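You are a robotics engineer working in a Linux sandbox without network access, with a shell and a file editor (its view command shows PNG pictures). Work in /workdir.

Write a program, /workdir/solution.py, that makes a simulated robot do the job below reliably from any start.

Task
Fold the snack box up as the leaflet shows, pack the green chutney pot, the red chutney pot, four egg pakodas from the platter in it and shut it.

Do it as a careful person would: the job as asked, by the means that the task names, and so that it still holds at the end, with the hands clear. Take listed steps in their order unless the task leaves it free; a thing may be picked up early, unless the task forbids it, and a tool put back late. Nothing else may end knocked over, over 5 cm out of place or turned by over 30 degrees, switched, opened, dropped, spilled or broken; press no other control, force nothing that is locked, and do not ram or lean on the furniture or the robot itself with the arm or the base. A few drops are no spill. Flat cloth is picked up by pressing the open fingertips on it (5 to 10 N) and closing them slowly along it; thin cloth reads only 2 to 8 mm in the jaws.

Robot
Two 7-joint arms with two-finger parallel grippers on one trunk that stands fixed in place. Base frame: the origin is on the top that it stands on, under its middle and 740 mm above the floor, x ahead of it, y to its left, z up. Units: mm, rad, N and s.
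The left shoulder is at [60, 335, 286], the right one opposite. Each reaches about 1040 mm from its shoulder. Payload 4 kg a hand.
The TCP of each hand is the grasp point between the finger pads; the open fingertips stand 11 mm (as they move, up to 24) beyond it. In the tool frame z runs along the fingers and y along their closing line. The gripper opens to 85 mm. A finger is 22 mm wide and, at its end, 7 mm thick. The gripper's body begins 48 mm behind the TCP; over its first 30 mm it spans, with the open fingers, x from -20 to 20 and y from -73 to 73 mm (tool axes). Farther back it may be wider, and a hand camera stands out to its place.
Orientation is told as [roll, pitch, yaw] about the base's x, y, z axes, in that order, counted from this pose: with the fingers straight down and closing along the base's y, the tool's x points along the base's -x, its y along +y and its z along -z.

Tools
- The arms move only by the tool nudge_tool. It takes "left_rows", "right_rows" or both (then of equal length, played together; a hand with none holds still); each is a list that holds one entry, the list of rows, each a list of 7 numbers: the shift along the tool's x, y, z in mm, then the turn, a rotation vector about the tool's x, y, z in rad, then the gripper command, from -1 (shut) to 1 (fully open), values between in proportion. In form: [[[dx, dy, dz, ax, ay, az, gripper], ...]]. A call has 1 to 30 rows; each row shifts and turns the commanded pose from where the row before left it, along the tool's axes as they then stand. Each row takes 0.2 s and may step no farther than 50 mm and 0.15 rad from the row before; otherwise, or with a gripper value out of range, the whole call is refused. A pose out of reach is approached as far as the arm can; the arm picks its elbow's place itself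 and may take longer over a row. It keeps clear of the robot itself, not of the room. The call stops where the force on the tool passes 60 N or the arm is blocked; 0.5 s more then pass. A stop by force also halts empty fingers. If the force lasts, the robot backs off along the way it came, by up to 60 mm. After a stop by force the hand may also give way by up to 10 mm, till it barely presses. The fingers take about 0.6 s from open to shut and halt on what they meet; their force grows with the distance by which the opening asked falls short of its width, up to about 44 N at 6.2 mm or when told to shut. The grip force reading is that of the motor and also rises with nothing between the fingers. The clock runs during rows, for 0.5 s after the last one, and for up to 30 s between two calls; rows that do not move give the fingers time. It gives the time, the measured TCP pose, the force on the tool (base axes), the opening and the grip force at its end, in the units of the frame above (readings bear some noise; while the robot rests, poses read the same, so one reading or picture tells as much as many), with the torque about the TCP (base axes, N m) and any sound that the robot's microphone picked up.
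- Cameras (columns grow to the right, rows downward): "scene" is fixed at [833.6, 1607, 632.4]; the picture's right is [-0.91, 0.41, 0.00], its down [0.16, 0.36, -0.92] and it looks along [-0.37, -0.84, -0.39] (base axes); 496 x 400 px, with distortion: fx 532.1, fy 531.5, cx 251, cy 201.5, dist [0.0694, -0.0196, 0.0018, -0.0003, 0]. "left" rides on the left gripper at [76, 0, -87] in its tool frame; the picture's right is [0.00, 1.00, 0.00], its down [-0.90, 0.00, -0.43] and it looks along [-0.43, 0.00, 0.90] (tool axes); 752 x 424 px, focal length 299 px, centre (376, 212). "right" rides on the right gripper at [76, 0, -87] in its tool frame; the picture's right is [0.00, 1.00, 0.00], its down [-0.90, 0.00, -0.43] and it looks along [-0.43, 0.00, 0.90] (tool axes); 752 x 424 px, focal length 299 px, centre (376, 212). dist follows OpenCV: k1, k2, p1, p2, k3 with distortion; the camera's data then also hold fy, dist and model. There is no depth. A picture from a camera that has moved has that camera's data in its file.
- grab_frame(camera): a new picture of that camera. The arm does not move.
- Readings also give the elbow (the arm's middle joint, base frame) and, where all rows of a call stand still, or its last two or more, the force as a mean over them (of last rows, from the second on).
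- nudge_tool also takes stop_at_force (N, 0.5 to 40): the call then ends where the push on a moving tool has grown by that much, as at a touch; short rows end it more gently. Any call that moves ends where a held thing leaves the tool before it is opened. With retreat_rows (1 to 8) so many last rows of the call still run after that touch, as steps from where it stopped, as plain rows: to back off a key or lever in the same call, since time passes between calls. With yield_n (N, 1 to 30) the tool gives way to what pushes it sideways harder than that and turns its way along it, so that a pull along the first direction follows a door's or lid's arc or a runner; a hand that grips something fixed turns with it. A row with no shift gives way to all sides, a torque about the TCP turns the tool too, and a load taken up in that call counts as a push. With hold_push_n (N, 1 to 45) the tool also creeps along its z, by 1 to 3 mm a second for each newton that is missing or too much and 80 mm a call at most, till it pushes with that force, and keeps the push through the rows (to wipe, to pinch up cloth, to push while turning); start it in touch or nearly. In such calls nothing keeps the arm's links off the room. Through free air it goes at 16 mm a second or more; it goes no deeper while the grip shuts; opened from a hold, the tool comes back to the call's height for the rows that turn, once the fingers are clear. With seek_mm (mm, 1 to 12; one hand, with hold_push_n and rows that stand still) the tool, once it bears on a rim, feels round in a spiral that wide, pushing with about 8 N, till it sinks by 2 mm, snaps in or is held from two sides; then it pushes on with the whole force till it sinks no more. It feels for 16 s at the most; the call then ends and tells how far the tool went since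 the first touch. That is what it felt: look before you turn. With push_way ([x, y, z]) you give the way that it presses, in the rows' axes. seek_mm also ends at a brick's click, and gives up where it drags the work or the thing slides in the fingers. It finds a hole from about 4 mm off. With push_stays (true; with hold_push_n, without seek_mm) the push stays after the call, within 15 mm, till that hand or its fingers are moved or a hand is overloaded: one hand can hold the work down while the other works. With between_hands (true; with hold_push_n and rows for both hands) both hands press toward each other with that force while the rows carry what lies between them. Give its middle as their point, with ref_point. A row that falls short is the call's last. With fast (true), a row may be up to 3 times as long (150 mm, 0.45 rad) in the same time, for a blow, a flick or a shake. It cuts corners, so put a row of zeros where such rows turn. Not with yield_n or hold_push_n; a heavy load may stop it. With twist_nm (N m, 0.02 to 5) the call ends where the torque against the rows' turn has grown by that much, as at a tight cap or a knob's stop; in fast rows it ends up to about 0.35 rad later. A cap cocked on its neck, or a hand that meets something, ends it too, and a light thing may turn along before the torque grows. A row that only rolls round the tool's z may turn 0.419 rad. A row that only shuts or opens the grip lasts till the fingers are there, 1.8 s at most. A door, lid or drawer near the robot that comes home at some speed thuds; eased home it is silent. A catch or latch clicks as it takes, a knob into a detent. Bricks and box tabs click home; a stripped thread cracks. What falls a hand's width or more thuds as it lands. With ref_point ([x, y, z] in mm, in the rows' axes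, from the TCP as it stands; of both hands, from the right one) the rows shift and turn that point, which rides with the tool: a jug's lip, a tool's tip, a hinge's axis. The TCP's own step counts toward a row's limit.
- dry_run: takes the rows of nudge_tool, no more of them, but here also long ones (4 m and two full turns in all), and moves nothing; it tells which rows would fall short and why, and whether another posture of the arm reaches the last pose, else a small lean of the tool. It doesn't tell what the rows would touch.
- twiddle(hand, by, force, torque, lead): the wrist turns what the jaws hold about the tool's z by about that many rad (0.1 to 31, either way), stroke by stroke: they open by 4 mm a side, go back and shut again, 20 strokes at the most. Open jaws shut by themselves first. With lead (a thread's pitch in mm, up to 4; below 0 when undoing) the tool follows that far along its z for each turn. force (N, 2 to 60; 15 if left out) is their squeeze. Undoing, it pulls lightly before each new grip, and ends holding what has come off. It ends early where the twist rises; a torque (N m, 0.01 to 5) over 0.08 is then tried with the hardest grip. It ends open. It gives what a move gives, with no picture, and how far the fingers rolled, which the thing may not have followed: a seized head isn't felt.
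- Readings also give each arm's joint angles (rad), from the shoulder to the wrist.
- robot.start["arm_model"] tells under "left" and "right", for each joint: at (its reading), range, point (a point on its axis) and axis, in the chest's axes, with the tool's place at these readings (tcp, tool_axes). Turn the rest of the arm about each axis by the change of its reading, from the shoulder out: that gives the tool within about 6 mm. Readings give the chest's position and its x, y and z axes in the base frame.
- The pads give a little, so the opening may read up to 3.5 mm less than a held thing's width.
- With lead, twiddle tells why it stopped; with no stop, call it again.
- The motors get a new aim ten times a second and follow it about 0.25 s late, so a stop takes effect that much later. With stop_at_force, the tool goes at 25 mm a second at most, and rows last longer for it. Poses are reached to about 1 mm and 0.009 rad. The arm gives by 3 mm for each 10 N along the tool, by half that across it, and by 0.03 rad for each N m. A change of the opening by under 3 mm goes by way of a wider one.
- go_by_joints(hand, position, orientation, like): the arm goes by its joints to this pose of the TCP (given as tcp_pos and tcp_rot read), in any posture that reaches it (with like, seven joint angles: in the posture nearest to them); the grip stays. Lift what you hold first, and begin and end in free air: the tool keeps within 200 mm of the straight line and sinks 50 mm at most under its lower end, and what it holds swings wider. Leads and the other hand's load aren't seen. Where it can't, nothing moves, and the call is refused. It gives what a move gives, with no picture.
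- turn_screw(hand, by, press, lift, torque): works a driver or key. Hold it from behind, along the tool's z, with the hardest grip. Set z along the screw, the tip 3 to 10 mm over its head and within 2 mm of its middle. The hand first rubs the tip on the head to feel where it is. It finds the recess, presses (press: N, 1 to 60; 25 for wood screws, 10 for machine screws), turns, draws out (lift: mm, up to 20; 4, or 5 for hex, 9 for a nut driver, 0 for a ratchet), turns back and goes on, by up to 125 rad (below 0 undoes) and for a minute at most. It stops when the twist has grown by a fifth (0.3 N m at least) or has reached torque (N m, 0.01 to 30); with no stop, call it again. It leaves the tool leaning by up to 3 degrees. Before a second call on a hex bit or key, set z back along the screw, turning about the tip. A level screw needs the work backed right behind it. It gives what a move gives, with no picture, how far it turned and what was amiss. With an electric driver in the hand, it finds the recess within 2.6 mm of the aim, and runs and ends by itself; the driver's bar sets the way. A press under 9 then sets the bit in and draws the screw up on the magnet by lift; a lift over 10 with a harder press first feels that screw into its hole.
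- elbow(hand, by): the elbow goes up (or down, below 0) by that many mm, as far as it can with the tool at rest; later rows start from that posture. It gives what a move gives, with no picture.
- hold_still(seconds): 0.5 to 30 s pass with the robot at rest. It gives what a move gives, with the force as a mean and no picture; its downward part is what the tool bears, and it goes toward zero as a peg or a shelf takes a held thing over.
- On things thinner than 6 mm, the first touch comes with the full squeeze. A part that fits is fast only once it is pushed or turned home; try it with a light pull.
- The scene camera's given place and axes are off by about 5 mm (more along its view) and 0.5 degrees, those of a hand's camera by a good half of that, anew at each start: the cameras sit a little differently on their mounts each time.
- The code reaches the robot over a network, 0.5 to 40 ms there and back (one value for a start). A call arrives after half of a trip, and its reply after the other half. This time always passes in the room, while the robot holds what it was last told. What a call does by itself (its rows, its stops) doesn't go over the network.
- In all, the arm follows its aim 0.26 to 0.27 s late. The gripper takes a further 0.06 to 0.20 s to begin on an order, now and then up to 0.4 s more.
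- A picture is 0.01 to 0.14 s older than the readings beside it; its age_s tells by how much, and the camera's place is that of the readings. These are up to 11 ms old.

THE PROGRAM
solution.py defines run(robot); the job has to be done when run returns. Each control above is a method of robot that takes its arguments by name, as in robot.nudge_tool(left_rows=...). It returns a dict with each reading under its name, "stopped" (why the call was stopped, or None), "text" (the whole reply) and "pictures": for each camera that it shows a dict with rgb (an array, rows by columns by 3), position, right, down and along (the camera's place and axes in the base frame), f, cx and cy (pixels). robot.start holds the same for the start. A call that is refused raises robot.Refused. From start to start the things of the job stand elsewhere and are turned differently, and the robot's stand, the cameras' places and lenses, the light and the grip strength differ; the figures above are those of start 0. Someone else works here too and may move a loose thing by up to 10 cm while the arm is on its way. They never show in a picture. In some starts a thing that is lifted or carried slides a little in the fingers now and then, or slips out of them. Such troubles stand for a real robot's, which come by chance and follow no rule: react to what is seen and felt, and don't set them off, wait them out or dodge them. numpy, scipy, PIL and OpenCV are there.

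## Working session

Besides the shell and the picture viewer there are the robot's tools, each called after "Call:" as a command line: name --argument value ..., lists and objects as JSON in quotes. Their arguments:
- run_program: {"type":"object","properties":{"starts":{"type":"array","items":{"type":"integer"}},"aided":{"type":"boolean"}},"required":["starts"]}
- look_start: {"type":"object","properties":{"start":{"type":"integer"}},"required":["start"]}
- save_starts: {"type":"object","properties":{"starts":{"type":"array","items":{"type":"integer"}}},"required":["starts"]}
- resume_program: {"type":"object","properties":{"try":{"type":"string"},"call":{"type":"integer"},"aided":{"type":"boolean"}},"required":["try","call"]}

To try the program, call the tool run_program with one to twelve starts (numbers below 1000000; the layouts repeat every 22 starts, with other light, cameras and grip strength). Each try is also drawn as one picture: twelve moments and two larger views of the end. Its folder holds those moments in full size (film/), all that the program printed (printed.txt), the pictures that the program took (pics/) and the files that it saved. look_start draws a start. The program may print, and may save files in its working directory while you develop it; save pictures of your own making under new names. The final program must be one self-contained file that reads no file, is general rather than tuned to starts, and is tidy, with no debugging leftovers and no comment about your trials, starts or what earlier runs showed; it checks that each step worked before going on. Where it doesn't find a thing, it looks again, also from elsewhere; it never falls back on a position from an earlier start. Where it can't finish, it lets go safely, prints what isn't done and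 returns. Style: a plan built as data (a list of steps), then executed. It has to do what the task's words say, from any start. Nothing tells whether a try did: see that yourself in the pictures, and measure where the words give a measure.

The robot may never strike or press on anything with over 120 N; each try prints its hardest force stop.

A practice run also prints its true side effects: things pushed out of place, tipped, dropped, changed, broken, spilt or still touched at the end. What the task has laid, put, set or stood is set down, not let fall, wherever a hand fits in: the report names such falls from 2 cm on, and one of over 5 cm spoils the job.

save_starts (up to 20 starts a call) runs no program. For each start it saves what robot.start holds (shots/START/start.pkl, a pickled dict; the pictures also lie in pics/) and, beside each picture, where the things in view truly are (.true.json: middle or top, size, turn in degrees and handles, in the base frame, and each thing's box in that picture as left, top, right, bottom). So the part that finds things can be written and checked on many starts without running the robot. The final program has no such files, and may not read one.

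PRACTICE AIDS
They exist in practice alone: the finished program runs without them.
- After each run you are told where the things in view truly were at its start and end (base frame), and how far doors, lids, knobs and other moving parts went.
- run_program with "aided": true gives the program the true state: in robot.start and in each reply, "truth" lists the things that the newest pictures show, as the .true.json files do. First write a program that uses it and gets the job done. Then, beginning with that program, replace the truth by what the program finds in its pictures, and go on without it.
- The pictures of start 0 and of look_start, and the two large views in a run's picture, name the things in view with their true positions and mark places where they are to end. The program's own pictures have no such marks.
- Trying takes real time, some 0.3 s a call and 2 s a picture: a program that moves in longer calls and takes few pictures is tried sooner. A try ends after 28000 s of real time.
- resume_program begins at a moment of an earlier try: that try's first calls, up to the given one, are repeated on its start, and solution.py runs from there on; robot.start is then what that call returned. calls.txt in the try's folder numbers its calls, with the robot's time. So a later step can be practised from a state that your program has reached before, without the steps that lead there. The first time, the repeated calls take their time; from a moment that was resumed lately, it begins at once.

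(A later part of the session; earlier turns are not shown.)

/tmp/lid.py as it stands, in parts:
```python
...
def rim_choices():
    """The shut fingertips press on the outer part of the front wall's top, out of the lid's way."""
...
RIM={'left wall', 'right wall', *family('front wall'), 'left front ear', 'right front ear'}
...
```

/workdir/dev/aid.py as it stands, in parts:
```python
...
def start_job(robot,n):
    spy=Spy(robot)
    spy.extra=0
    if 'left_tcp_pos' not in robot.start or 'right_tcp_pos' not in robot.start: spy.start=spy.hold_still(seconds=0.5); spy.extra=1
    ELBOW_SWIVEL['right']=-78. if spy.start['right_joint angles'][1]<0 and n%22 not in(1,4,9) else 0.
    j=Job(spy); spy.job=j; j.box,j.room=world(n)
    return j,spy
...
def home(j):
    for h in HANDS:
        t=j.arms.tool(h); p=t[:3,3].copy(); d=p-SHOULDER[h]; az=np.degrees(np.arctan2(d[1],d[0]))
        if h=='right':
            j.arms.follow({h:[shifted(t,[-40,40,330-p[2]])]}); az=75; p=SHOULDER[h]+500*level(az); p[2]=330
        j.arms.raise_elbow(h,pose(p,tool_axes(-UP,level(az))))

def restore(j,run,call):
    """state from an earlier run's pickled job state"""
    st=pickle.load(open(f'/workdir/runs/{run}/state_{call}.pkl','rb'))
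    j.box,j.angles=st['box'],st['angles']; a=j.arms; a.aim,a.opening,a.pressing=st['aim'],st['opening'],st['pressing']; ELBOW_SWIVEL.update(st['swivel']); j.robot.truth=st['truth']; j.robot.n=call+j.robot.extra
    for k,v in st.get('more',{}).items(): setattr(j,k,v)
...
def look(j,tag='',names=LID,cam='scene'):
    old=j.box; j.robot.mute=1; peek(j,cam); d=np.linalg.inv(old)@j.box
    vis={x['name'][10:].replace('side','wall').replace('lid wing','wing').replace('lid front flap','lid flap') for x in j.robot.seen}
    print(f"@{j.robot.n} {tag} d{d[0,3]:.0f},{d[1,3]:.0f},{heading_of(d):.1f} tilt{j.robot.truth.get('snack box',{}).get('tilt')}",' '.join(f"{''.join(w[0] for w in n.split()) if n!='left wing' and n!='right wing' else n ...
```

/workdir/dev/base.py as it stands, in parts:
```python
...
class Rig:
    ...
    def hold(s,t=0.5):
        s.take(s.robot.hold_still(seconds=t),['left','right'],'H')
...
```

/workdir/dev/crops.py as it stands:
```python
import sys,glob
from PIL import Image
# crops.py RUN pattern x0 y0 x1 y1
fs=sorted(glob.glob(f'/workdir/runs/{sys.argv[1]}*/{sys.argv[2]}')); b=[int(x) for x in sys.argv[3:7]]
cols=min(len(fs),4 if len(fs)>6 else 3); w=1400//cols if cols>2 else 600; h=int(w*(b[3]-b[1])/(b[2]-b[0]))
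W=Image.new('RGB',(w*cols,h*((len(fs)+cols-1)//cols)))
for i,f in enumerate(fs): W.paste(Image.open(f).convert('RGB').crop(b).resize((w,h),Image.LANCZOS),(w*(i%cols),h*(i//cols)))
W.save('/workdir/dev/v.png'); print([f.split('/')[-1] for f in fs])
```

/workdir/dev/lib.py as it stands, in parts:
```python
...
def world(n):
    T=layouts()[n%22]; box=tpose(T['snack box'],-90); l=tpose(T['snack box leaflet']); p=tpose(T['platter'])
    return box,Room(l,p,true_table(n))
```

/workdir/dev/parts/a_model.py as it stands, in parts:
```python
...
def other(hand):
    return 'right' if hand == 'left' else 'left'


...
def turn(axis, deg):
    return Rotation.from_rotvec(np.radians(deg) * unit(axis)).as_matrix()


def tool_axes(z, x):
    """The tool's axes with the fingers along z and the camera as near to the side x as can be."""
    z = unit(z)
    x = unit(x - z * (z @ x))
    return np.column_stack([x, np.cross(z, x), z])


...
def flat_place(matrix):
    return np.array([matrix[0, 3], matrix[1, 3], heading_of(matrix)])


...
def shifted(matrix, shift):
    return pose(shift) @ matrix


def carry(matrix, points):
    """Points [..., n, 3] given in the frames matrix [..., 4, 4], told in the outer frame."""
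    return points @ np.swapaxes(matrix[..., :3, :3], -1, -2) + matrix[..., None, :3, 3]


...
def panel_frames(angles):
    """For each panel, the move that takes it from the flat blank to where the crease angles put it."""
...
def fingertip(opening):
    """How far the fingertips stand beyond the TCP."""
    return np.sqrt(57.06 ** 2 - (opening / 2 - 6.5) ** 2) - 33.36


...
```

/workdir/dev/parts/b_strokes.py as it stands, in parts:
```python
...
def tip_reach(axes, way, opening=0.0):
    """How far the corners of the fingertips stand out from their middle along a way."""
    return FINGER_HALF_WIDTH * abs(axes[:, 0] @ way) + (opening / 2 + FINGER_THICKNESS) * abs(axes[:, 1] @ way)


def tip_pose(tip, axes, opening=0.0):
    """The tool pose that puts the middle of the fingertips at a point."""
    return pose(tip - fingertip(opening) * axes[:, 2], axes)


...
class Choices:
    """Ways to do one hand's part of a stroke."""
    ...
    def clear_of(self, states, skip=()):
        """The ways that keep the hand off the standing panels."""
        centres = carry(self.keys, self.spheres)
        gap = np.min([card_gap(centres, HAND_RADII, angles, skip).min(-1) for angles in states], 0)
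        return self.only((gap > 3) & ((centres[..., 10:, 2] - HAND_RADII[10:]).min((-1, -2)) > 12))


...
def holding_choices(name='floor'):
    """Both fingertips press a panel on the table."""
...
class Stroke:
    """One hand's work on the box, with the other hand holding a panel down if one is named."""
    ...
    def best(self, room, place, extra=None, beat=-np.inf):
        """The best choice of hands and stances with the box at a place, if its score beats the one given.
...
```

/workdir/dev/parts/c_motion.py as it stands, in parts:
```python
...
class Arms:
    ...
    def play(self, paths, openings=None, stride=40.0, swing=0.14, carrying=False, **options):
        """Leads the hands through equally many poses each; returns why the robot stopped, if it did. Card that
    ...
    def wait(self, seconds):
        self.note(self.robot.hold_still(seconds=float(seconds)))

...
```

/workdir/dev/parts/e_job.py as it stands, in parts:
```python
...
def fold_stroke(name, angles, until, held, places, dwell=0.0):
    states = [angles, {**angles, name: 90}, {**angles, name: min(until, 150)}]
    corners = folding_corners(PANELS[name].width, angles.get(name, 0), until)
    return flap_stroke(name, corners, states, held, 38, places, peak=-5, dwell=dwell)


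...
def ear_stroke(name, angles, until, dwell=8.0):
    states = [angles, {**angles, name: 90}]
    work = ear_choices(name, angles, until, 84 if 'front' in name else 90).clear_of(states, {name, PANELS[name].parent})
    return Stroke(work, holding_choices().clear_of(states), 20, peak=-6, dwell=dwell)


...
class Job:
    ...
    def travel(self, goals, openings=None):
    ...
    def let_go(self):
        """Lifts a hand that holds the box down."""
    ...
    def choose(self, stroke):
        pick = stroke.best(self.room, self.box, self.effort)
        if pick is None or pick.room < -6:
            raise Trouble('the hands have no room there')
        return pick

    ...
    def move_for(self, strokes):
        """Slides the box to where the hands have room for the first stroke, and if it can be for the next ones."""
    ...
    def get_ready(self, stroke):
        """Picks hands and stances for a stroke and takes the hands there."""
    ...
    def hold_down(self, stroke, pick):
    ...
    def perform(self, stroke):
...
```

View /workdir/dev/v.png

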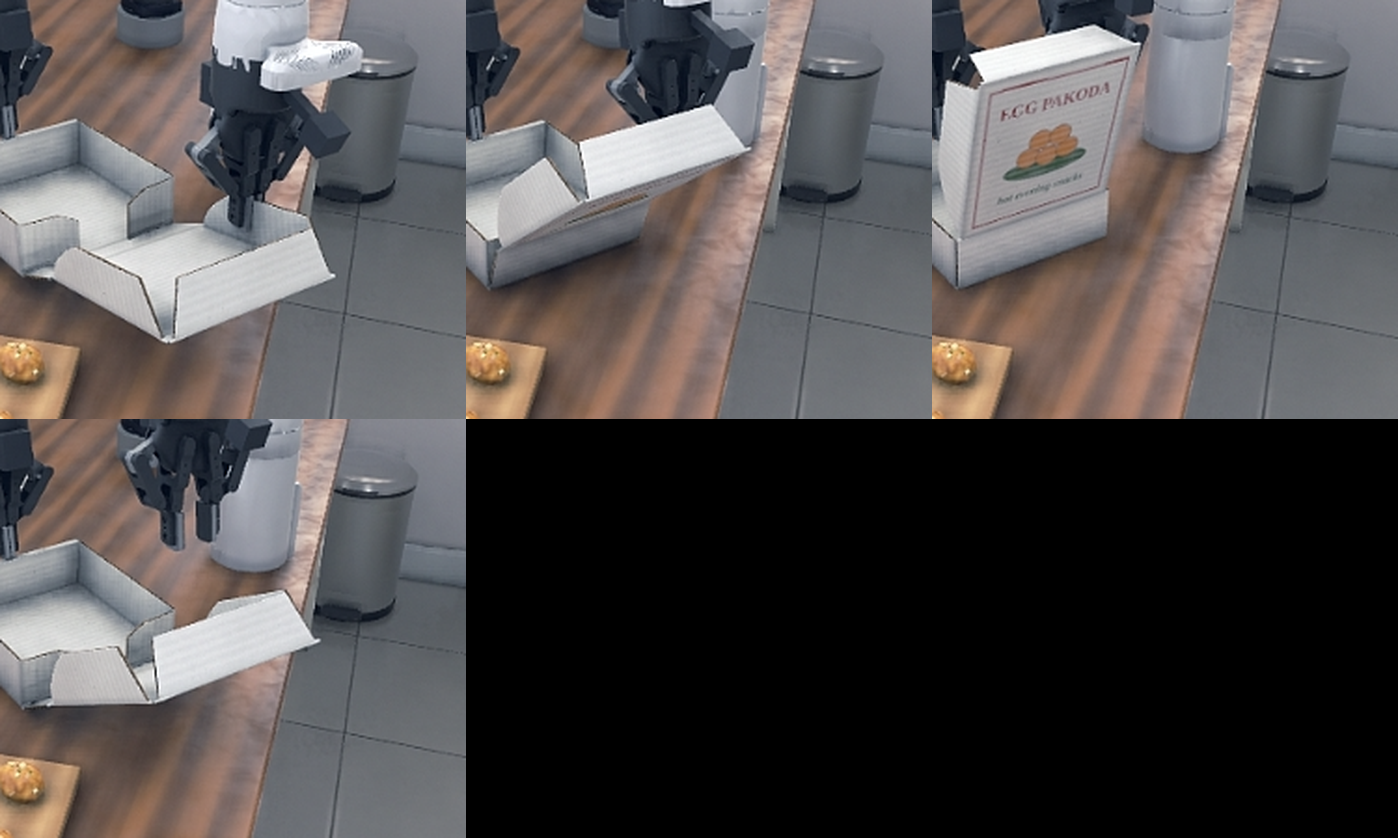

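```bash
cd /workdir; cat >> /tmp/lid.py <<'E'

def shutting_choices():
    """The shut fingers come under the lid's edge from behind, lead it up and over and press it home."""
    paths, costs = [], []
    for v, tilt, lean, side in product((0, -25, 25), (15, 25), (0, -12, 12, -24, 24), (1, -1)):
        axes = turn(-V, tilt) @ tool_axes(-cos(lean) * UP - sin(lean) * V, side * U)
        down, ahead = turn(-V, tilt) @ -UP, turn(-V, tilt) @ U
        tips = []
        for wall in np.linspace(16, 82 - tilt, 10):
            edge = carry(panel_frames({'back wall': wall, 'lid': wall / 9})['lid'], np.array([[-318.6, v, 0]]))[0]
            tips.append(edge + (26 - wall / 10 - tip_reach(axes, down)) * down - FINGER_HALF_WIDTH * ahead)
        tips = [tips[0] + [-24, 0, 90], tips[0] + [-12, 0, 0]] + tips
        for wall, lid, along in [(76, 9, 152), (84, 9, 152)] + [(89, lid, 152 - lid / 3) for lid in range(12, 94, 4)]:
            frame = panel_frames({'back wall': wall, 'lid': lid})['lid']
            tips.append(carry(frame, np.array([[-145 - along, v, 0]]))[0] - tip_reach(axes, frame[:3, 2]) * frame[:3, 2])
        tips += [tips[-1] + rise * UP for rise in (6, 20, 50)]
        paths.append([tip_pose(tip, axes) for tip in tips])
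        costs.append(0.15 * abs(lean) + 0.03 * abs(v) + 0.1 * tilt)
    return Choices(np.array(paths), np.zeros(len(paths[0])), np.array(costs))

def shut_stroke(angles):
    states = [{**angles, 'back wall': 90, 'lid': lid} for lid in (30, 50, 70, 88)]
    return Stroke(shutting_choices(), rim_choices().clear_of(states[:2], RIM), 25, peak=-3, dwell=10)
E
cat > /tmp/t7.py <<'E'
exec(open('/workdir/dev/lib.py').read()); exec(open('/tmp/lid.py').read())
st=pickle.load(open('/workdir/runs/044_start8/state_233.pkl','rb'))
box,room=world(8); box=st['box']; A=st['angles']; ELBOW_SWIVEL.update(st['swivel']); print(A)
s=shut_stroke(A); print(len(s.hold.costs),s.apart.max()); p=s.best(room,box); print(p)
if p: print(s.work.paths[p.work,0], s.hold.paths[p.hold,0]); print(carry(s.work.paths[p.work],fingertip(0)*UP[None])[:,0].round())
E
python3 /tmp/t7.py
```

```text
{'right front ear': 89.6, 'inner wall': 97.6, 'wall top': 82.3, 'front wall': 90.5, 'left back ear': 84.3, 'right wall': 88.9, 'left wing': 88.7, 'left wall': 88.9, 'left front ear': 90.1, 'back wall': 74.7, 'right back ear': 81.8, 'lid flap': 95.3, 'lid': -2.2, 'right wing': 86.6}
57 89.72075712917142
Pick(score=np.float64(20.5), room=np.float64(22.0), hand='left', work=np.int64(1), hold=np.int64(1))
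[[  -1.     0.     0.3 -343.1]
 [   0.     1.     0.     0. ]
 [  -0.3    0.    -1.   154. ]
 [   0.     0.     0.     1. ]] [[  0.9   0.   -0.3 103. ]
 [  0.   -1.    0.    0. ]
 [ -0.3   0.   -0.9  76.9]
 [  0.    0.    0.    1. ]]
[[-337.    0.  131.]
 [-325.    0.   41.]
 [-313.    0.   41.]
 [-305.    0.   65.]
 [-294.    0.   87.]
 [-281.    0.  108.]
 [-266.    0.  128.]
 [-249.    0.  146.]
 [-231.    0.  162.]
 [-210.    0.  176.]
 [-189.    0.  187.]
 [-166.    0.  196.]
 [-130.    0.  204.]
 [-101.    0.  207.]
 [ -75.    0.  203.]
 [ -65.    0.  200.]
 [ -55.    0.  196.]
 [ -46.    0.  192.]
 [ -36.    0.  187.]
 [ -27.    0.  181.]
 [ -19.    0.  175.]
 [ -11.    0.  168.]
 [  -4.    0.  161.]
 [   3.    0.  153.]
 [   8.    0.  145.]
 [  14.    0.  136.]
 [  18.    0.  127.]
 [  22.    0.  118.]
 [  25.    0.  109.]
 [  28.    0.   99.]
 [  30.    0.   90.]
 [  30.    0.   81.]
 [  30.    0.   73.]
 [  30.    0.   65.]
 [  29.    0.   58.]
 [  29.    0.   64.]
 [  29.    0.   78.]
 [  29.    0.  108.]]
```

```bash
cd /workdir; cat > solution.py <<'E'
exec(open('/workdir/dev/aid.py').read()); exec(open('/tmp/lid.py').read())
def run(robot):
    j,spy=start_job(robot,8); restore(j,'044_start8',233); a=j.arms; spy.quiet=0
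    j.angles['back wall']=33
    s=shut_stroke(j.angles); pick=j.get_ready(s); j.hold_down(s,pick)
    hand,path,op=pick.hand,j.box@s.work.paths[pick.work],s.work.openings
    cuts=[9,15,21,26,30,35]
    for p,q in zip([0]+cuts,cuts):
        a.play({hand:path[p:q]},{hand:op[p:q]}); look(j,f'{q}')
    a.wait(10)
    a.play({hand:path[35:]},{hand:op[35:]}); look(j,'released'); a.wait(5); look(j,'',cam=hand)
E
```

```text
(no output)
```

Call:
resume_program --try "044_start8" --call 233 --aided true

```text
start 8: the program ran to its end; ended at 535 s after 19 calls; force stops 0; side effects: wj box roll is still touched; wj box lid is still touched; picture: runs/045_start8/film.png
truly, at the start (base frame, mm): snack box middle [266.0, 394.0, 2.0], turned 112.0 degrees; green chutney pot middle [663.0, 569.0, 26.0], turned -129.0 degrees; snack box inside top [264.0, 394.0, 3.0], turned 112.0 degrees; red chutney pot middle [614.0, 508.0, 26.0], turned -129.0 degrees; egg pakoda middle [490.0, 610.0, 25.0], turned 121.0 degrees; egg pakoda middle [598.0, 622.0, 25.0], turned -169.0 degrees; egg pakoda middle [540.0, 670.0, 25.0], turned 51.0 degrees; egg pakoda middle [549.0, 562.0, 25.0], turned -99.0 degrees; snack box right front ear middle [334.0, 542.0, 2.0], turned to -0.0 degrees (shut 90.0, open 0.0); platter middle [578.0, 588.0, 6.0], turned -129.0 degrees; snack box inner wall middle [431.0, 459.0, 2.0], turned to -0.0 degrees (shut 90.0, open 0.0); snack box wall top middle [403.0, 449.0, 2.0], turned to -0.0 degrees (shut 90.0, open 0.0); snack box front wall middle [376.0, 438.0, 2.0], turned to -0.0 degrees (shut 90.0, open 0.0); snack box right side middle [224.0, 499.0, 2.0], turned to 0.0 degrees (shut 90.0, open 0.0); snack box left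 front ear middle [416.0, 332.0, 2.0], turned to -0.0 degrees (shut 90.0, open 0.0); snack box leaflet middle [442.0, 99.0, 133.0], turned -145.0 degrees
truly, at the end (base frame, mm): snack box middle [356.0, 398.0, 2.0], turned 5.0 degrees; green chutney pot middle [663.0, 569.0, 26.0], turned -129.0 degrees; red chutney pot middle [614.0, 508.0, 26.0], turned -129.0 degrees; egg pakoda middle [490.0, 610.0, 25.0], turned 121.0 degrees; egg pakoda middle [598.0, 622.0, 25.0], turned -169.0 degrees; egg pakoda middle [540.0, 670.0, 25.0], turned 51.0 degrees; egg pakoda middle [549.0, 562.0, 25.0], turned -99.0 degrees; snack box wall top middle [364.0, 311.0, 55.0], turned to 82.5 degrees (shut 90.0, open 0.0); snack box lid flap middle [362.0, 327.0, 96.0], turned to 95.3 degrees (shut 90.0, open 0.0); snack box front wall middle [364.0, 307.0, 28.0], turned to 90.5 degrees (shut 90.0, open 0.0); snack box inner wall middle [363.0, 314.0, 29.0], turned to 97.5 degrees (shut 90.0, open 0.0); snack box lid middle [355.0, 413.0, 86.0], turned to 73.1 degrees (shut 90.0, open 0.0); snack box left lid wing middle [273.0, 395.0, 68.0], turned to 88.7 degrees (shut 90.0, open 0.0); snack box left side middle [270.0, 391.0, 28.0], turned to 89.4 degrees (shut 90.0, open 0.0); snack box right lid wing middle [438.0, 409.0, 68.0], turned to 87.7 degrees (shut 90.0, open 0.0); snack box right side middle [442.0, 405.0, 28.0], turned to 89.4 degrees (shut 90.0, open 0.0)
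truly, parts that move: snack box right front ear turns from 90 (shut) to 0 (open) degrees: -0 at the start, -0 to -0 on the way, -0 at the end; snack box inner wall turns from 90 (shut) to 0 (open) degrees: -0 at the start, -0 to 100.2 on the way, 97.5 at the end; snack box wall top turns from 90 (shut) to 0 (open) degrees: -0 at the start, -0 to 82.6 on the way, 82.5 at the end; snack box front wall turns from 90 (shut) to 0 (open) degrees: -0 at the start, -0 to 90.6 on the way, 90.5 at the end; snack box right side turns from 90 (shut) to 0 (open) degrees: 0 at the start, 0 to 89.4 on the way, 89.4 at the end; snack box left front ear turns from 90 (shut) to 0 (open) degrees: -0 at the start, -0 to 90.1 on the way, 90 at the end; snack box right back ear turns from 90 (shut) to 0 (open) degrees: 81.8 at the start, 81.8 to 81.8 on the way, 81.8 at the end; snack box back wall turns from 90 (shut) to 0 (open) degrees: 0 at the start, 0 to 74.7 on the way, 74.7 at the end
#234 t504 | L -337,-25,129 F0,-0,-0 w0 de39 | R 94,2,55 F3,-1,29 w0 de14 
#235 t506 | R 94,2,55 F3,-1,26 w0 de12 
#236 t510 | L -232,-25,160 F-0,0,-0 w0 de43 | R 94,2,55 F4,-1,26 w0 de12 
@237 9 d-1,0,0.1 tilt0 l=2 lwg=89 lf=95 rw=89
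#238 t511 | L -76,-24,201 F0,0,-0 w0 de31 | R 95,1,55 F2,-1,26 w0 de12 
@239 15 d0,0,-0.0 tilt0 l=14 lwg=89 rwg=86 lf=95
#240 t513 | L -20,-25,174 F-1,1,-1 w0 de34 | R 95,1,55 F3,-1,25 w0 de12 
@241 21 d0,0,-0.0 tilt0 l=34 lwg=89 rwg=86 lf=95
#242 t515 | L 13,-25,135 F0,0,1 w0 de44 | R 95,1,55 F2,-0,26 w0 de12 
@243 26 d0,0,-0.0 tilt0 l=54 lwg=89 rwg=87 lf=95
#244 t516 | L 27,-25,98 F-0,0,0 w0 de55 | R 95,1,55 F3,-1,26 w0 de12 
@245 30 d0,0,-0.0 tilt0 l=70 lwg=89 lf=95 lw=89
#246 t518 | L 28,-26,56 F-0,1,2 w0 de72 | R 95,1,55 F3,-0,27 w0 de12 
@247 35 d0,0,-0.0 tilt0 l=91 lwg=89 lf=95 lw=89
#248 t528 | L 28,-26,56 F-0,-0,0 w0 de72 | R 95,2,55 F3,-1,26 w0 de12 
#249 t529 | L 28,-26,107 F0,1,0 w0 de51 | R 94,2,55 F2,-0,27 w0 de12 
@250 released d0,0,-0.0 tilt0 l=73 lwg=89 lf=95 lw=89
#251 t535 | L 28,-26,107 F-1,1,-0 w0 de55 | R 94,2,55 F1,1,26 w0 de12 
@252  d0,0,-0.0 tilt0 l=73 lwg=89 rwg=88 lf=95 lw=89
```

```bash
cd /workdir; python3 dev/crops.py 045 'p0[2-7]_scene.png' 160 120 410 345
```

```text
['p02_scene.png', 'p03_scene.png', 'p04_scene.png', 'p05_scene.png', 'p06_scene.png', 'p07_scene.png']
```

View /workdir/dev/v.png

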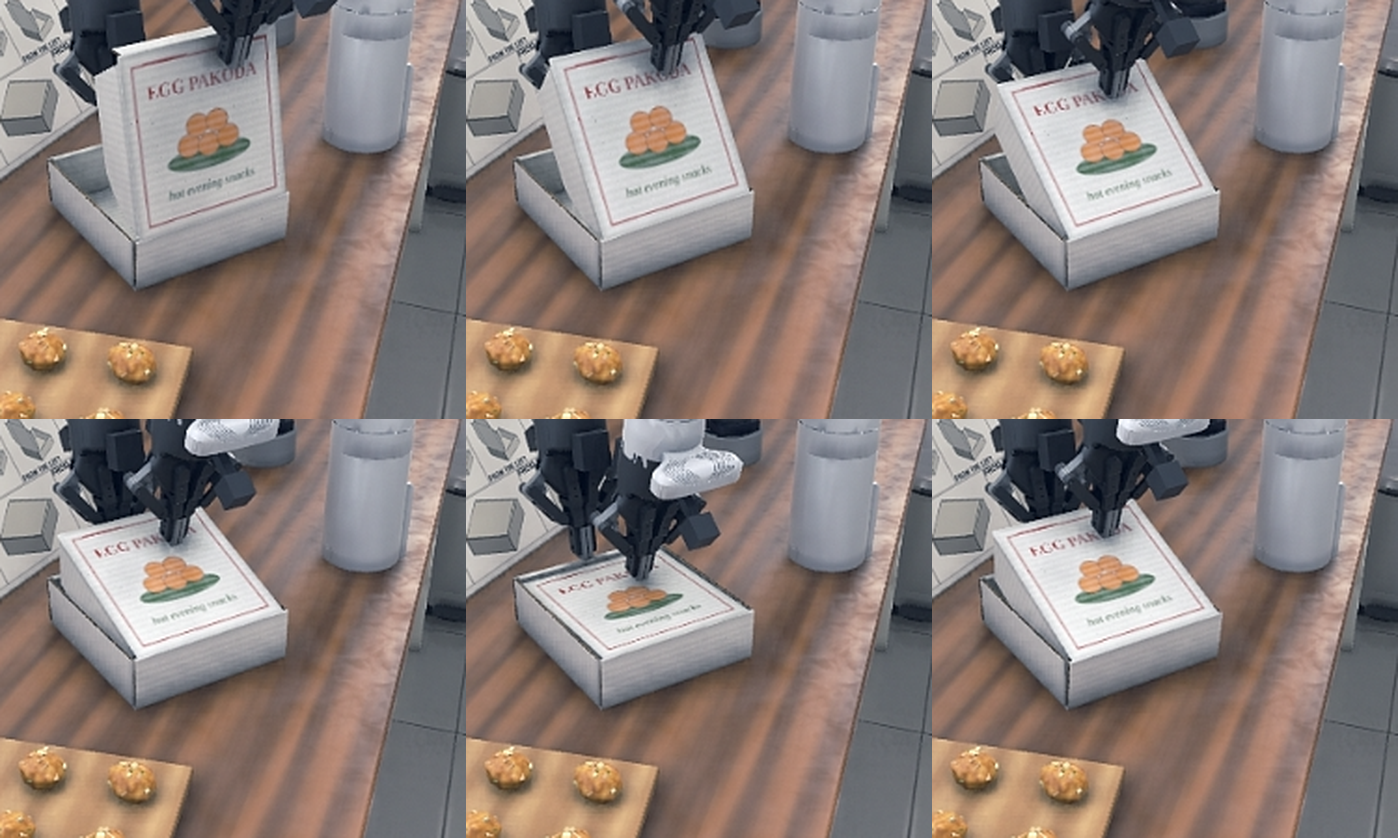

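```bash
cd /workdir; cat >> /tmp/lid.py <<'E'

def raising_choices():
    """The fingers pinch a wing near the lid's hinge and lift by it, so that the back wall's crease gives first.
    The lid lags behind, and toward the end the wing turns in the pinch."""
    #          back wall, rise, opening
    moments = [(0, rise, opening) for rise, opening in ((45, 30), (15, 30), (0, 30), (0, 30), (0, 0), (0, 0), (0, 0))]
    moments += [(wall, 0, 0) for wall in (*range(6, 85, 6), 88, 76, 64, 52)]
    moments += [(52, rise, 30) for rise in (0, 0, 20, 50)]
    paths, costs = [], []
    for sv, start, side in product((1, -1), (-5, -18), (1, -1)):
        path, top = [], 0
        for wall, rise, _ in moments:
            top = max(top, wall)
            frame = panel_frames({'back wall': wall, 'lid': max(-0.6 * top, -28) + 0.6 * (top - wall)})['lid']
            axes = turn(V, start + 0.4 * wall) @ tool_axes(-UP, side * U)
            pivot = carry(frame, np.array([[-215, 81.5 * sv, 32 + rise]]))[0]
            path.append(tip_pose(pivot + 14 * axes[:, 2], axes))
        paths.append(path)
        costs.append(0.1 * abs(start))
    return Choices(np.array(paths), np.array([moment[2] for moment in moments], float), np.array(costs))

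def raise_stroke(angles):
    states = [{**angles, 'back wall': wall, 'lid': lid} for wall, lid in ((0, 0), (90, -10))]
    return Stroke(raising_choices(), holding_choices().clear_of(states), 25, peak=-7, dwell=8)

def tucking_choices():
    """The shut fingers' inner lower corner stands just over the front wall and just inside it."""
    paths, costs = [], []
    for v, lean, side in product((0, -30, 30), (0, -12, 12, -24, 24), (1, -1)):
        axes = turn(V, 12) @ tool_axes(-cos(lean) * UP - sin(lean) * V, side * U)
        paths.append([tip_pose([77 + tip_reach(axes, U), v, 58 + tip_reach(axes, UP)], axes)])
        costs.append(0.2 * abs(lean) + 0.03 * abs(v))
    return Choices(np.array(paths), np.zeros(1), np.array(costs))

def shut_stroke(angles):
    return Stroke(shutting_choices(), tucking_choices(), 0)
E
cat > solution.py <<'E'
exec(open('/workdir/dev/aid.py').read()); exec(open('/tmp/lid.py').read())
def run(robot):
    j,spy=start_job(robot,8); restore(j,'040_start8',153); a=j.arms; spy.quiet=1
    for n,p,until,dw in (('left wing',(-20,0,20),149,8),('right wing',(-20,0,20),149,8),('lid flap',(-40,0,40),100,0)):
        pick=j.perform(fold_stroke(n,j.angles,until,'lid',p,dwell=dw)); j.angles[n]=85
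        look(j,n,cam=pick.hand)
    j.let_go()
    S=[ear_stroke(e,j.angles,142) for e in ('left back ear','right back ear')]
    j.move_for(S); print(flat_place(j.box)); look(j,'slid')
    for e in ('left back ear','right back ear'):
        pick=j.perform(ear_stroke(e,j.angles,142)); j.angles[e]=80
        look(j,e,cam=pick.hand)
    spy.quiet=0
    s=raise_stroke(j.angles); pick=j.get_ready(s); j.hold_down(s,pick)
    hand,path,op=pick.hand,j.box@s.work.paths[pick.work],s.work.openings
    cuts=[12,17,22]
    for p,q in zip([0]+cuts,cuts):
        a.play({hand:path[p:q]},{hand:op[p:q]}); look(j,f'{q}',cam=hand)
    a.wait(8)
    a.play({hand:path[22:]},{hand:op[22:]}); j.let_go(); look(j,'released'); look(j,'',cam=hand)
E
```

```text
(no output)
```

Call:
resume_program --try "040_start8" --call 153 --aided true

```text
start 8: the program ran to its end; ended at 488 s after 71 calls; force stops 0; side effects: none; picture: runs/046_start8/film.png
truly, at the start (base frame, mm): snack box middle [266.0, 394.0, 2.0], turned 112.0 degrees; green chutney pot middle [663.0, 569.0, 26.0], turned -129.0 degrees; snack box inside top [264.0, 394.0, 3.0], turned 112.0 degrees; red chutney pot middle [614.0, 508.0, 26.0], turned -129.0 degrees; egg pakoda middle [490.0, 610.0, 25.0], turned 121.0 degrees; egg pakoda middle [598.0, 622.0, 25.0], turned -169.0 degrees; egg pakoda middle [540.0, 670.0, 25.0], turned 51.0 degrees; egg pakoda middle [549.0, 562.0, 25.0], turned -99.0 degrees; snack box right front ear middle [334.0, 542.0, 2.0], turned to -0.0 degrees (shut 90.0, open 0.0); platter middle [578.0, 588.0, 6.0], turned -129.0 degrees; snack box inner wall middle [431.0, 459.0, 2.0], turned to -0.0 degrees (shut 90.0, open 0.0); snack box wall top middle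 [403.0, 449.0, 2.0], turned to -0.0 degrees (shut 90.0, open 0.0); snack box front wall middle [376.0, 438.0, 2.0], turned to -0.0 degrees (shut 90.0, open 0.0); snack box right side middle [224.0, 499.0, 2.0], turned to 0.0 degrees (shut 90.0, open 0.0); snack box left front ear middle [416.0, 332.0, 2.0], turned to -0.0 degrees (shut 90.0, open 0.0); snack box leaflet middle [442.0, 99.0, 133.0], turned -145.0 degrees
truly, at the end (base frame, mm): snack box middle [377.0, 400.0, 2.0], turned 11.0 degrees; green chutney pot middle [663.0, 569.0, 26.0], turned -129.0 degrees; snack box inside top [376.0, 402.0, 3.0], turned 11.0 degrees; red chutney pot middle [614.0, 508.0, 26.0], turned -129.0 degrees; egg pakoda middle [490.0, 610.0, 25.0], turned 121.0 degrees; egg pakoda middle [598.0, 622.0, 25.0], turned -169.0 degrees; egg pakoda middle [540.0, 670.0, 25.0], turned 51.0 degrees; egg pakoda middle [549.0, 562.0, 25.0], turned -99.0 degrees; snack box wall top middle [394.0, 314.0, 55.0], turned to 77.4 degrees (shut 90.0, open 0.0); snack box inner wall middle [393.0, 317.0, 30.0], turned to 101.7 degrees (shut 90.0, open 0.0); snack box front wall middle [394.0, 310.0, 28.0], turned to 89.6 degrees (shut 90.0, open 0.0); snack box left front ear middle [337.0, 303.0, 29.0], turned to 89.8 degrees (shut 90.0, open 0.0); snack box left side middle [291.0, 384.0, 28.0], turned to 88.6 degrees (shut 90.0, open 0.0); snack box right side middle [462.0, 417.0, 28.0], turned to 88.5 degrees (shut 90.0, open 0.0); snack box left back ear middle [302.0, 479.0, 29.0], turned to 82.9 degrees (shut 90.0, open 0.0); snack box left lid wing middle [253.0, 606.0, 57.0], turned to 90.2 degrees (shut 90.0, open 0.0)
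truly, parts that move: snack box right front ear turns from 90 (shut) to 0 (open) degrees: -0 at the start, -0 to 89.6 on the way, 89.6 at the end; snack box inner wall turns from 90 (shut) to 0 (open) degrees: -0 at the start, -0 to 101.7 on the way, 101.7 at the end; snack box wall top turns from 90 (shut) to 0 (open) degrees: -0 at the start, -0 to 81.1 on the way, 77.4 at the end; snack box front wall turns from 90 (shut) to 0 (open) degrees: -0 at the start, -0 to 90 on the way, 89.6 at the end; snack box right side turns from 90 (shut) to 0 (open) degrees: 0 at the start, 0 to 91.4 on the way, 88.5 at the end; snack box left front ear turns from 90 (shut) to 0 (open) degrees: -0 at the start, -0 to 89.8 on the way, 89.8 at the end; snack box lid flap turns from 90 (shut) to 0 (open) degrees: 0 at the start, 0 to 93.9 on the way, 47.9 at the end; snack box left side turns from 90 (shut) to 0 (open) degrees: 91.4 at the start, 88.5 to 91.4 on the way, 88.6 at the end
@162 left wing d-0,0,0.0 tilt0 lbe=-43 rbe=-45 bw=-0 l=0 lwg=90 rwg=0 lf=0 lw=91
#163 t331 | R -237,26,31 F1,-0,5 w50 de7 stopped in row 3 (right hand): the held thing left the tool; the commanded pose is now the measured 
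@173 right wing d-0,-7,-0.6 tilt0 lbe=-43 rbe=-45 bw=-0 l=0 lwg=90 rwg=84 lf=0 lw=91
#174 t359 | L -257,6,8 F-0,-0,1 w50 de34 stopped in row 3 (left hand): the held thing left the tool; the commanded pose is now the measured o
@182 lid flap d3,1,0.3 tilt0 lbe=-43 rbe=-45 bw=-0 l=0 lwg=90 rwg=84 lf=48
#183 t375 | L -179,-0,8 F-0,1,-0 w50 de20 stopped in row 3 (left hand): the held thing left the tool; the commanded pose is now the measured o
[375.2 402.  -79.2]
@193 slid d-1,1,0.0 tilt0 rbe=-45 bw=0 lw=91 rw=91
@201 left back ear d-0,1,-0.0 tilt0 lbe=81 bw=0 lwg=90 lw=89 rw=91
@207 right back ear d-0,-0,0.4 tilt0 lbe=81 rbe=80 bw=0 lw=89 rw=89
#208 t463 | R 29,-1,9 F-0,0,1 w50 de3 stopped in row 3 (right hand): the held thing left the tool; the commanded pose is now the measured 
#209 t464 | R 28,-2,80 F-0,-0,-0 w50 de5 
#210 t466 | L -210,-83,74 F-1,0,-0 w30 de13 | R 27,0,75 F-0,1,0 w50 de2 
#211 t467 | R 27,-0,6 F1,-1,3 w50 de3 
#212 t468 | R 27,-0,6 F1,-1,24 w51 de4 
#213 t472 | L -200,-81,58 F-3,-1,-7 w3 de4 | R 27,-0,6 F2,-1,26 w51 de1 
@214 12 d3,0,-0.2 tilt0 lbe=82 l=-12 lwg=90 lw=89 rw=88
#215 t474 | L -168,-82,96 F-3,-0,-7 w3 de17 | R 24,-0,6 F0,-0,26 w51 de2 
@216 17 d-1,-0,0.0 tilt0 lbe=88 l=-40 lwg=90 lw=88 rw=88
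#217 t475 | L -112,-82,120 F-11,-2,-0 w3 de15 | R 26,-0,6 F2,-2,25 w51 de2 
@218 22 d-0,0,-0.0 tilt0 lbe=90 l=-35 lwg=90 lw=88 rw=88
#219 t484 | L -111,-82,121 F-7,-2,1 w3 de13 | R 26,-0,6 F3,-0,25 w51 de1 
#220 t486 | L -118,-80,139 F1,0,-0 w30 de7 | R 26,-0,6 F2,-1,26 w51 de1 
#221 t487 | R 29,-3,19 F-2,2,3 w50 de1 stopped in row 3 (right hand): the held thing left the tool; the commanded pose is now the measured 
#222 t488 | R 26,-1,79 F0,1,-1 w50 de3 
@223 released d1,-0,-0.1 tilt0 lbe=83 rbe=84 lwg=90 lw=89 rw=88
@224  d0,0,-0.0 tilt0 lbe=83 lwg=90 lw=89 rw=88
```

```bash
cd /workdir; cat > solution.py <<'E'
exec(open('/workdir/dev/aid.py').read()); exec(open('/tmp/lid.py').read())
def run(robot):
    j,spy=start_job(robot,8); restore(j,'046_start8',224); a=j.arms; spy.quiet=0
    j.angles.update({'back wall':33,'lid':-20})
    s=shut_stroke(j.angles); pick=j.choose(s); print(pick)
    hand,path=pick.hand,j.box@s.work.paths[pick.work]; oh=other(hand); seat=s.hold.paths[pick.hold,0]
    j.travel({hand:path[0],oh:j.box@shifted(seat,[75,0,25])},{hand:0,oh:0})
    a.play({hand:path[:21]}); look(j,'21')
    a.play({hand:path[21:30]}); look(j,'30')
    a.play({oh:[j.box@shifted(seat,d) for d in ([45,0,14],[30,0,12],[20,0,8],[10,0,4],[0,0,0])]}); look(j,'tucked'); look(j,'',cam=hand)
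    a.play({hand:path[30:33]}); look(j,'33')
    a.play({oh:[j.box@shifted(seat,d) for d in ([12,0,4],[50,0,25])]}); look(j,'away')
    a.play({hand:[*path[33:35],j.box@shifted(s.work.paths[pick.work,34],[3,0,-5])]}); look(j,'down')
    a.wait(10)
    a.play({hand:path[35:]}); look(j,'released'); a.wait(20); look(j,'',cam=hand)
E
```

```text
(no output)
```

Call:
resume_program --try "046_start8" --call 224 --aided true

```text
start 8: the program ran to its end; ended at 540 s after 19 calls; force stops 0; side effects: none; picture: runs/047_start8/film.png
truly, at the start (base frame, mm): snack box middle [266.0, 394.0, 2.0], turned 112.0 degrees; green chutney pot middle [663.0, 569.0, 26.0], turned -129.0 degrees; snack box inside top [264.0, 394.0, 3.0], turned 112.0 degrees; red chutney pot middle [614.0, 508.0, 26.0], turned -129.0 degrees; egg pakoda middle [490.0, 610.0, 25.0], turned 121.0 degrees; egg pakoda middle [598.0, 622.0, 25.0], turned -169.0 degrees; egg pakoda middle [540.0, 670.0, 25.0], turned 51.0 degrees; egg pakoda middle [549.0, 562.0, 25.0], turned -99.0 degrees; snack box right front ear middle [334.0, 542.0, 2.0], turned to -0.0 degrees (shut 90.0, open 0.0); platter middle [578.0, 588.0, 6.0], turned -129.0 degrees; snack box inner wall middle [431.0, 459.0, 2.0], turned to -0.0 degrees (shut 90.0, open 0.0); snack box wall top middle [403.0, 449.0, 2.0], turned to -0.0 degrees (shut 90.0, open 0.0); snack box front wall middle [376.0, 438.0, 2.0], turned to -0.0 degrees (shut 90.0, open 0.0); snack box right side middle [224.0, 499.0, 2.0], turned to 0.0 degrees (shut 90.0, open 0.0); snack box left front ear middle [416.0, 332.0, 2.0], turned to -0.0 degrees (shut 90.0, open 0.0); snack box leaflet middle [442.0, 99.0, 133.0],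 turned -145.0 degrees
truly, at the end (base frame, mm): snack box middle [376.0, 397.0, 2.0], turned 10.0 degrees; green chutney pot middle [663.0, 569.0, 26.0], turned -129.0 degrees; snack box inside top [375.0, 398.0, 3.0], turned 10.0 degrees; red chutney pot middle [614.0, 508.0, 26.0], turned -129.0 degrees; egg pakoda middle [490.0, 610.0, 25.0], turned 121.0 degrees; egg pakoda middle [598.0, 622.0, 25.0], turned -169.0 degrees; egg pakoda middle [540.0, 670.0, 25.0], turned 51.0 degrees; egg pakoda middle [549.0, 562.0, 25.0], turned -99.0 degrees; snack box wall top middle [392.0, 310.0, 55.0], turned to 78.5 degrees (shut 90.0, open 0.0); snack box front wall middle [392.0, 306.0, 28.0], turned to 89.6 degrees (shut 90.0, open 0.0); snack box inner wall middle [391.0, 313.0, 30.0], turned to 100.5 degrees (shut 90.0, open 0.0); snack box left front ear middle [335.0, 299.0, 29.0], turned to 89.9 degrees (shut 90.0, open 0.0); snack box right front ear middle [449.0, 320.0, 29.0], turned to 89.9 degrees (shut 90.0, open 0.0); snack box right side middle [461.0, 412.0, 28.0], turned to 88.6 degrees (shut 90.0, open 0.0); snack box left side middle [290.0, 381.0, 28.0], turned to 88.6 degrees (shut 90.0, open 0.0); snack box leaflet middle [442.0, 99.0, 133.0], turned -145.0 degrees
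truly, parts that move: snack box right front ear turns from 90 (shut) to 0 (open) degrees: -0 at the start, -0 to 89.9 on the way, 89.9 at the end; snack box inner wall turns from 90 (shut) to 0 (open) degrees: -0 at the start, -0 to 100.5 on the way, 100.5 at the end; snack box wall top turns from 90 (shut) to 0 (open) degrees: -0 at the start, -0 to 81.1 on the way, 78.5 at the end; snack box front wall turns from 90 (shut) to 0 (open) degrees: -0 at the start, -0 to 90 on the way, 89.6 at the end; snack box right side turns from 90 (shut) to 0 (open) degrees: 0 at the start, 0 to 91.4 on the way, 88.6 at the end; snack box left front ear turns from 90 (shut) to 0 (open) degrees: -0 at the start, -0 to 89.9 on the way, 89.9 at the end; snack box lid flap turns from 90 (shut) to 0 (open) degrees: 0 at the start, 0 to 93.9 on the way, 47.7 at the end; snack box left side turns from 90 (shut) to 0 (open) degrees: 91.4 at the start, 88.5 to 91.4 on the way, 88.6 at the end
Pick(score=np.float64(17.009087321189238), room=np.float64(22.0), hand='left', work=np.int64(11), hold=np.int64(0))
#225 t493 | L -331,1,132 F0,-0,-0 w0 de7 | R 163,1,85 F1,-0,0 w0 de16 
#226 t499 | L -17,-0,175 F-0,0,1 w0 de21 
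@227 21 d3,-2,-0.8 tilt0 lbe=83 rbe=84
#228 t501 | L 25,1,99 F1,-0,-0 w0 de33 
@229 30 d0,-0,0.2 tilt0 lw=89 rw=89
#230 t504 | R 88,1,61 F-0,1,-1 w0 de13 
@231 tucked d0,0,0.0 tilt0 rbe=84 lw=89 rw=89
@232  d0,0,0.0 tilt0 rbe=84 lw=89 rw=89
#233 t505 | L 27,2,76 F0,-0,0 w0 de40 
@234 33 d0,0,0.0 tilt0 rbe=84 lw=89 rw=89
#235 t506 | R 137,-0,86 F0,1,0 w0 de15 
@236 away d0,0,0.0 tilt0 rbe=84 lw=89 rw=89
#237 t507 | L 33,-1,55 F0,-1,0 w0 de45 
@238 down d0,0,0.0 tilt0 rbe=84 lw=89 rw=89
#239 t518 | L 32,0,55 F0,-1,0 w0 de42 | R 137,0,86 F1,-1,0 w0 de15 
#240 t519 | L 26,2,110 F-0,-1,-0 w0 de31 
@241 released d0,0,0.0 tilt0 lw=89 rw=89
#242 t540 | L 26,2,110 F-0,-0,1 w0 de34 | R 137,0,86 F1,-0,1 w0 de15 
@243  d0,0,0.0 tilt0 lw=89 rw=89
```

```bash
cd /workdir; python3 dev/crops.py 047 'film/0[0-5]*.png' 160 120 480 360; tail -3 runs/047_start8/calls.txt
```

```text
['00_304s.png', '01_328s.png', '02_365s.png', '03_386s.png', '04_435s.png', '05_461s.png']
241 519.1 s grab_frame
242 539.6 s hold_still
243 539.6 s grab_frame
```

View /workdir/dev/v.png

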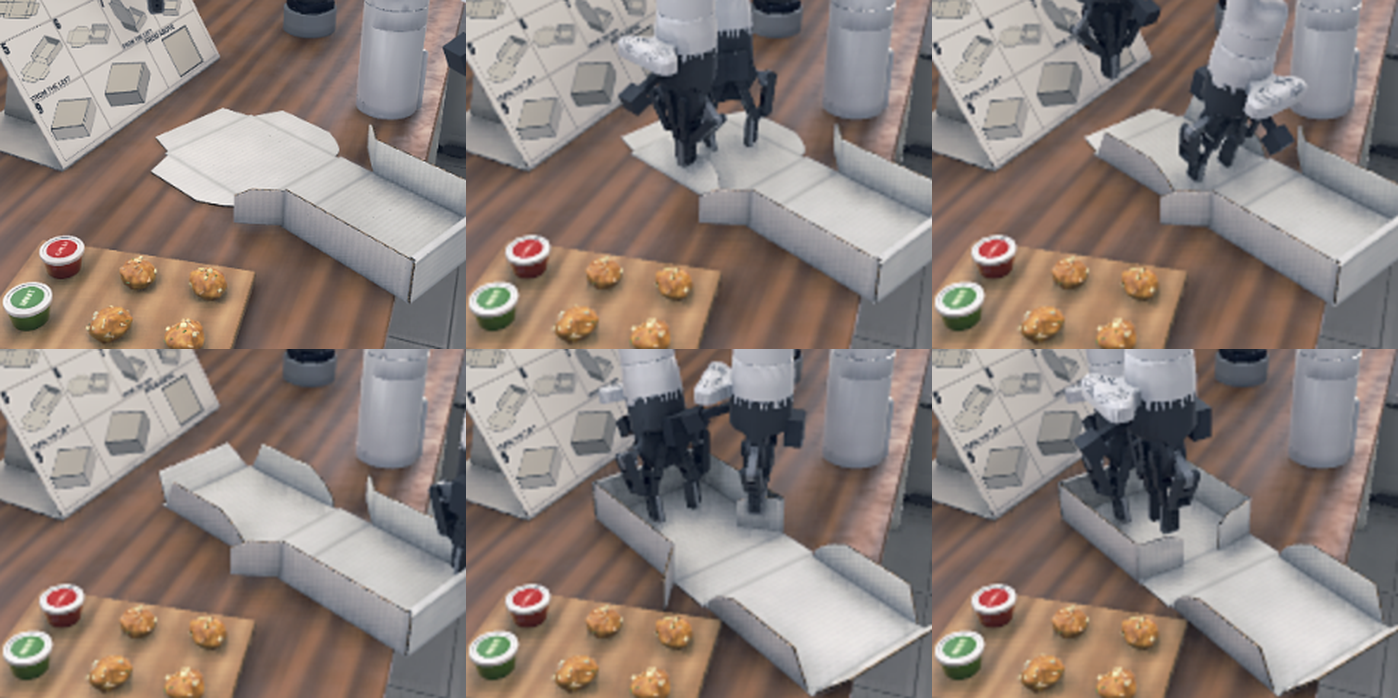

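```bash
cd /workdir; ls runs/047_start8/film; python3 dev/crops.py 047 'film/0[6-9]*.png' 160 120 480 360
```

```text
00_304s.png
01_328s.png
02_365s.png
03_386s.png
04_435s.png
05_461s.png
06_499s.png
07_501s.png
08_505s.png
09_506s.png
10_519s.png
11_540s.png
['06_499s.png', '07_501s.png', '08_505s.png', '09_506s.png']
```

View /workdir/dev/v.png

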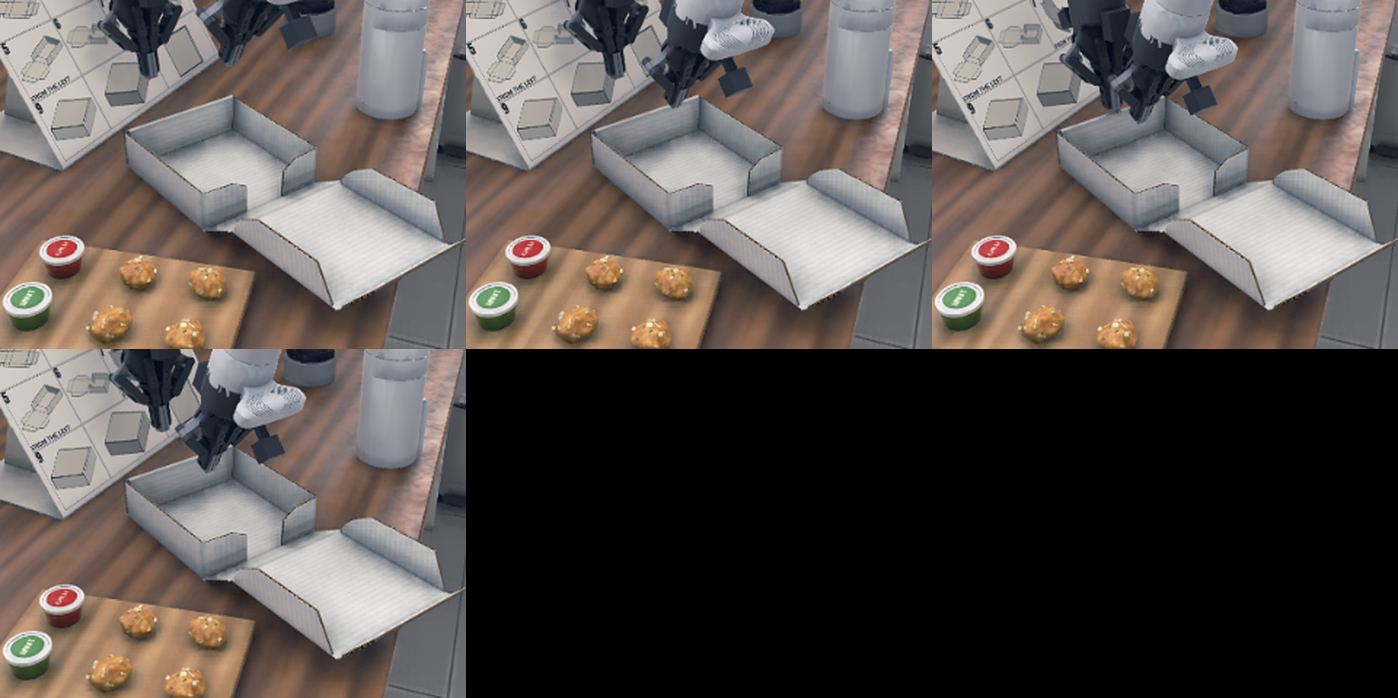

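```bash
cd /workdir; sed -i "s/'lid': max(-0.6 \* top, -28) + 0.6 \* (top - wall)}/'lid': -top \/ 15}/; s/(\*range(6, 85, 6), 88, 76, 64, 52)/(*range(6, 85, 6), 89, 76, 64, 52)/" /tmp/lid.py
cat > solution.py <<'E'
exec(open('/workdir/dev/aid.py').read()); exec(open('/tmp/lid.py').read())
def run(robot):
    j,spy=start_job(robot,8); restore(j,'046_start8',207); a=j.arms; spy.quiet=0
    s=raise_stroke(j.angles); pick=j.get_ready(s); j.hold_down(s,pick)
    hand,path,op=pick.hand,j.box@s.work.paths[pick.work],s.work.openings
    cuts=[12,17,22]
    for p,q in zip([0]+cuts,cuts):
        a.play({hand:path[p:q]},{hand:op[p:q]}); look(j,f'{q}',cam=hand)
    a.wait(8)
    a.play({hand:path[22:]},{hand:op[22:]}); j.let_go(); look(j,'released')
    j.angles.update({'back wall':33,'lid':-2})
    s=shut_stroke(j.angles); pick=j.choose(s); print(pick)
    hand,path=pick.hand,j.box@s.work.paths[pick.work]; oh=other(hand); seat=s.hold.paths[pick.hold,0]
    j.travel({hand:path[0],oh:j.box@shifted(seat,[75,0,25])},{hand:0,oh:0})
    for p,q in ((0,6),(6,10),(10,21),(21,30)):
        a.play({hand:path[p:q]}); look(j,str(q))
    a.play({oh:[j.box@shifted(seat,d) for d in ([45,0,14],[30,0,12],[20,0,8],[10,0,4],[0,0,0])]}); look(j,'tucked')
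    a.play({hand:path[30:33]}); look(j,'33')
    a.play({oh:[j.box@shifted(seat,d) for d in ([12,0,4],[50,0,25])]})
    a.play({hand:[*path[33:35],j.box@shifted(s.work.paths[pick.work,34],[3,0,-5])]}); look(j,'down')
    a.wait(10)
    a.play({hand:path[35:]}); look(j,'released'); a.wait(20); look(j,'',cam=hand)
E
```

```text
(no output)
```

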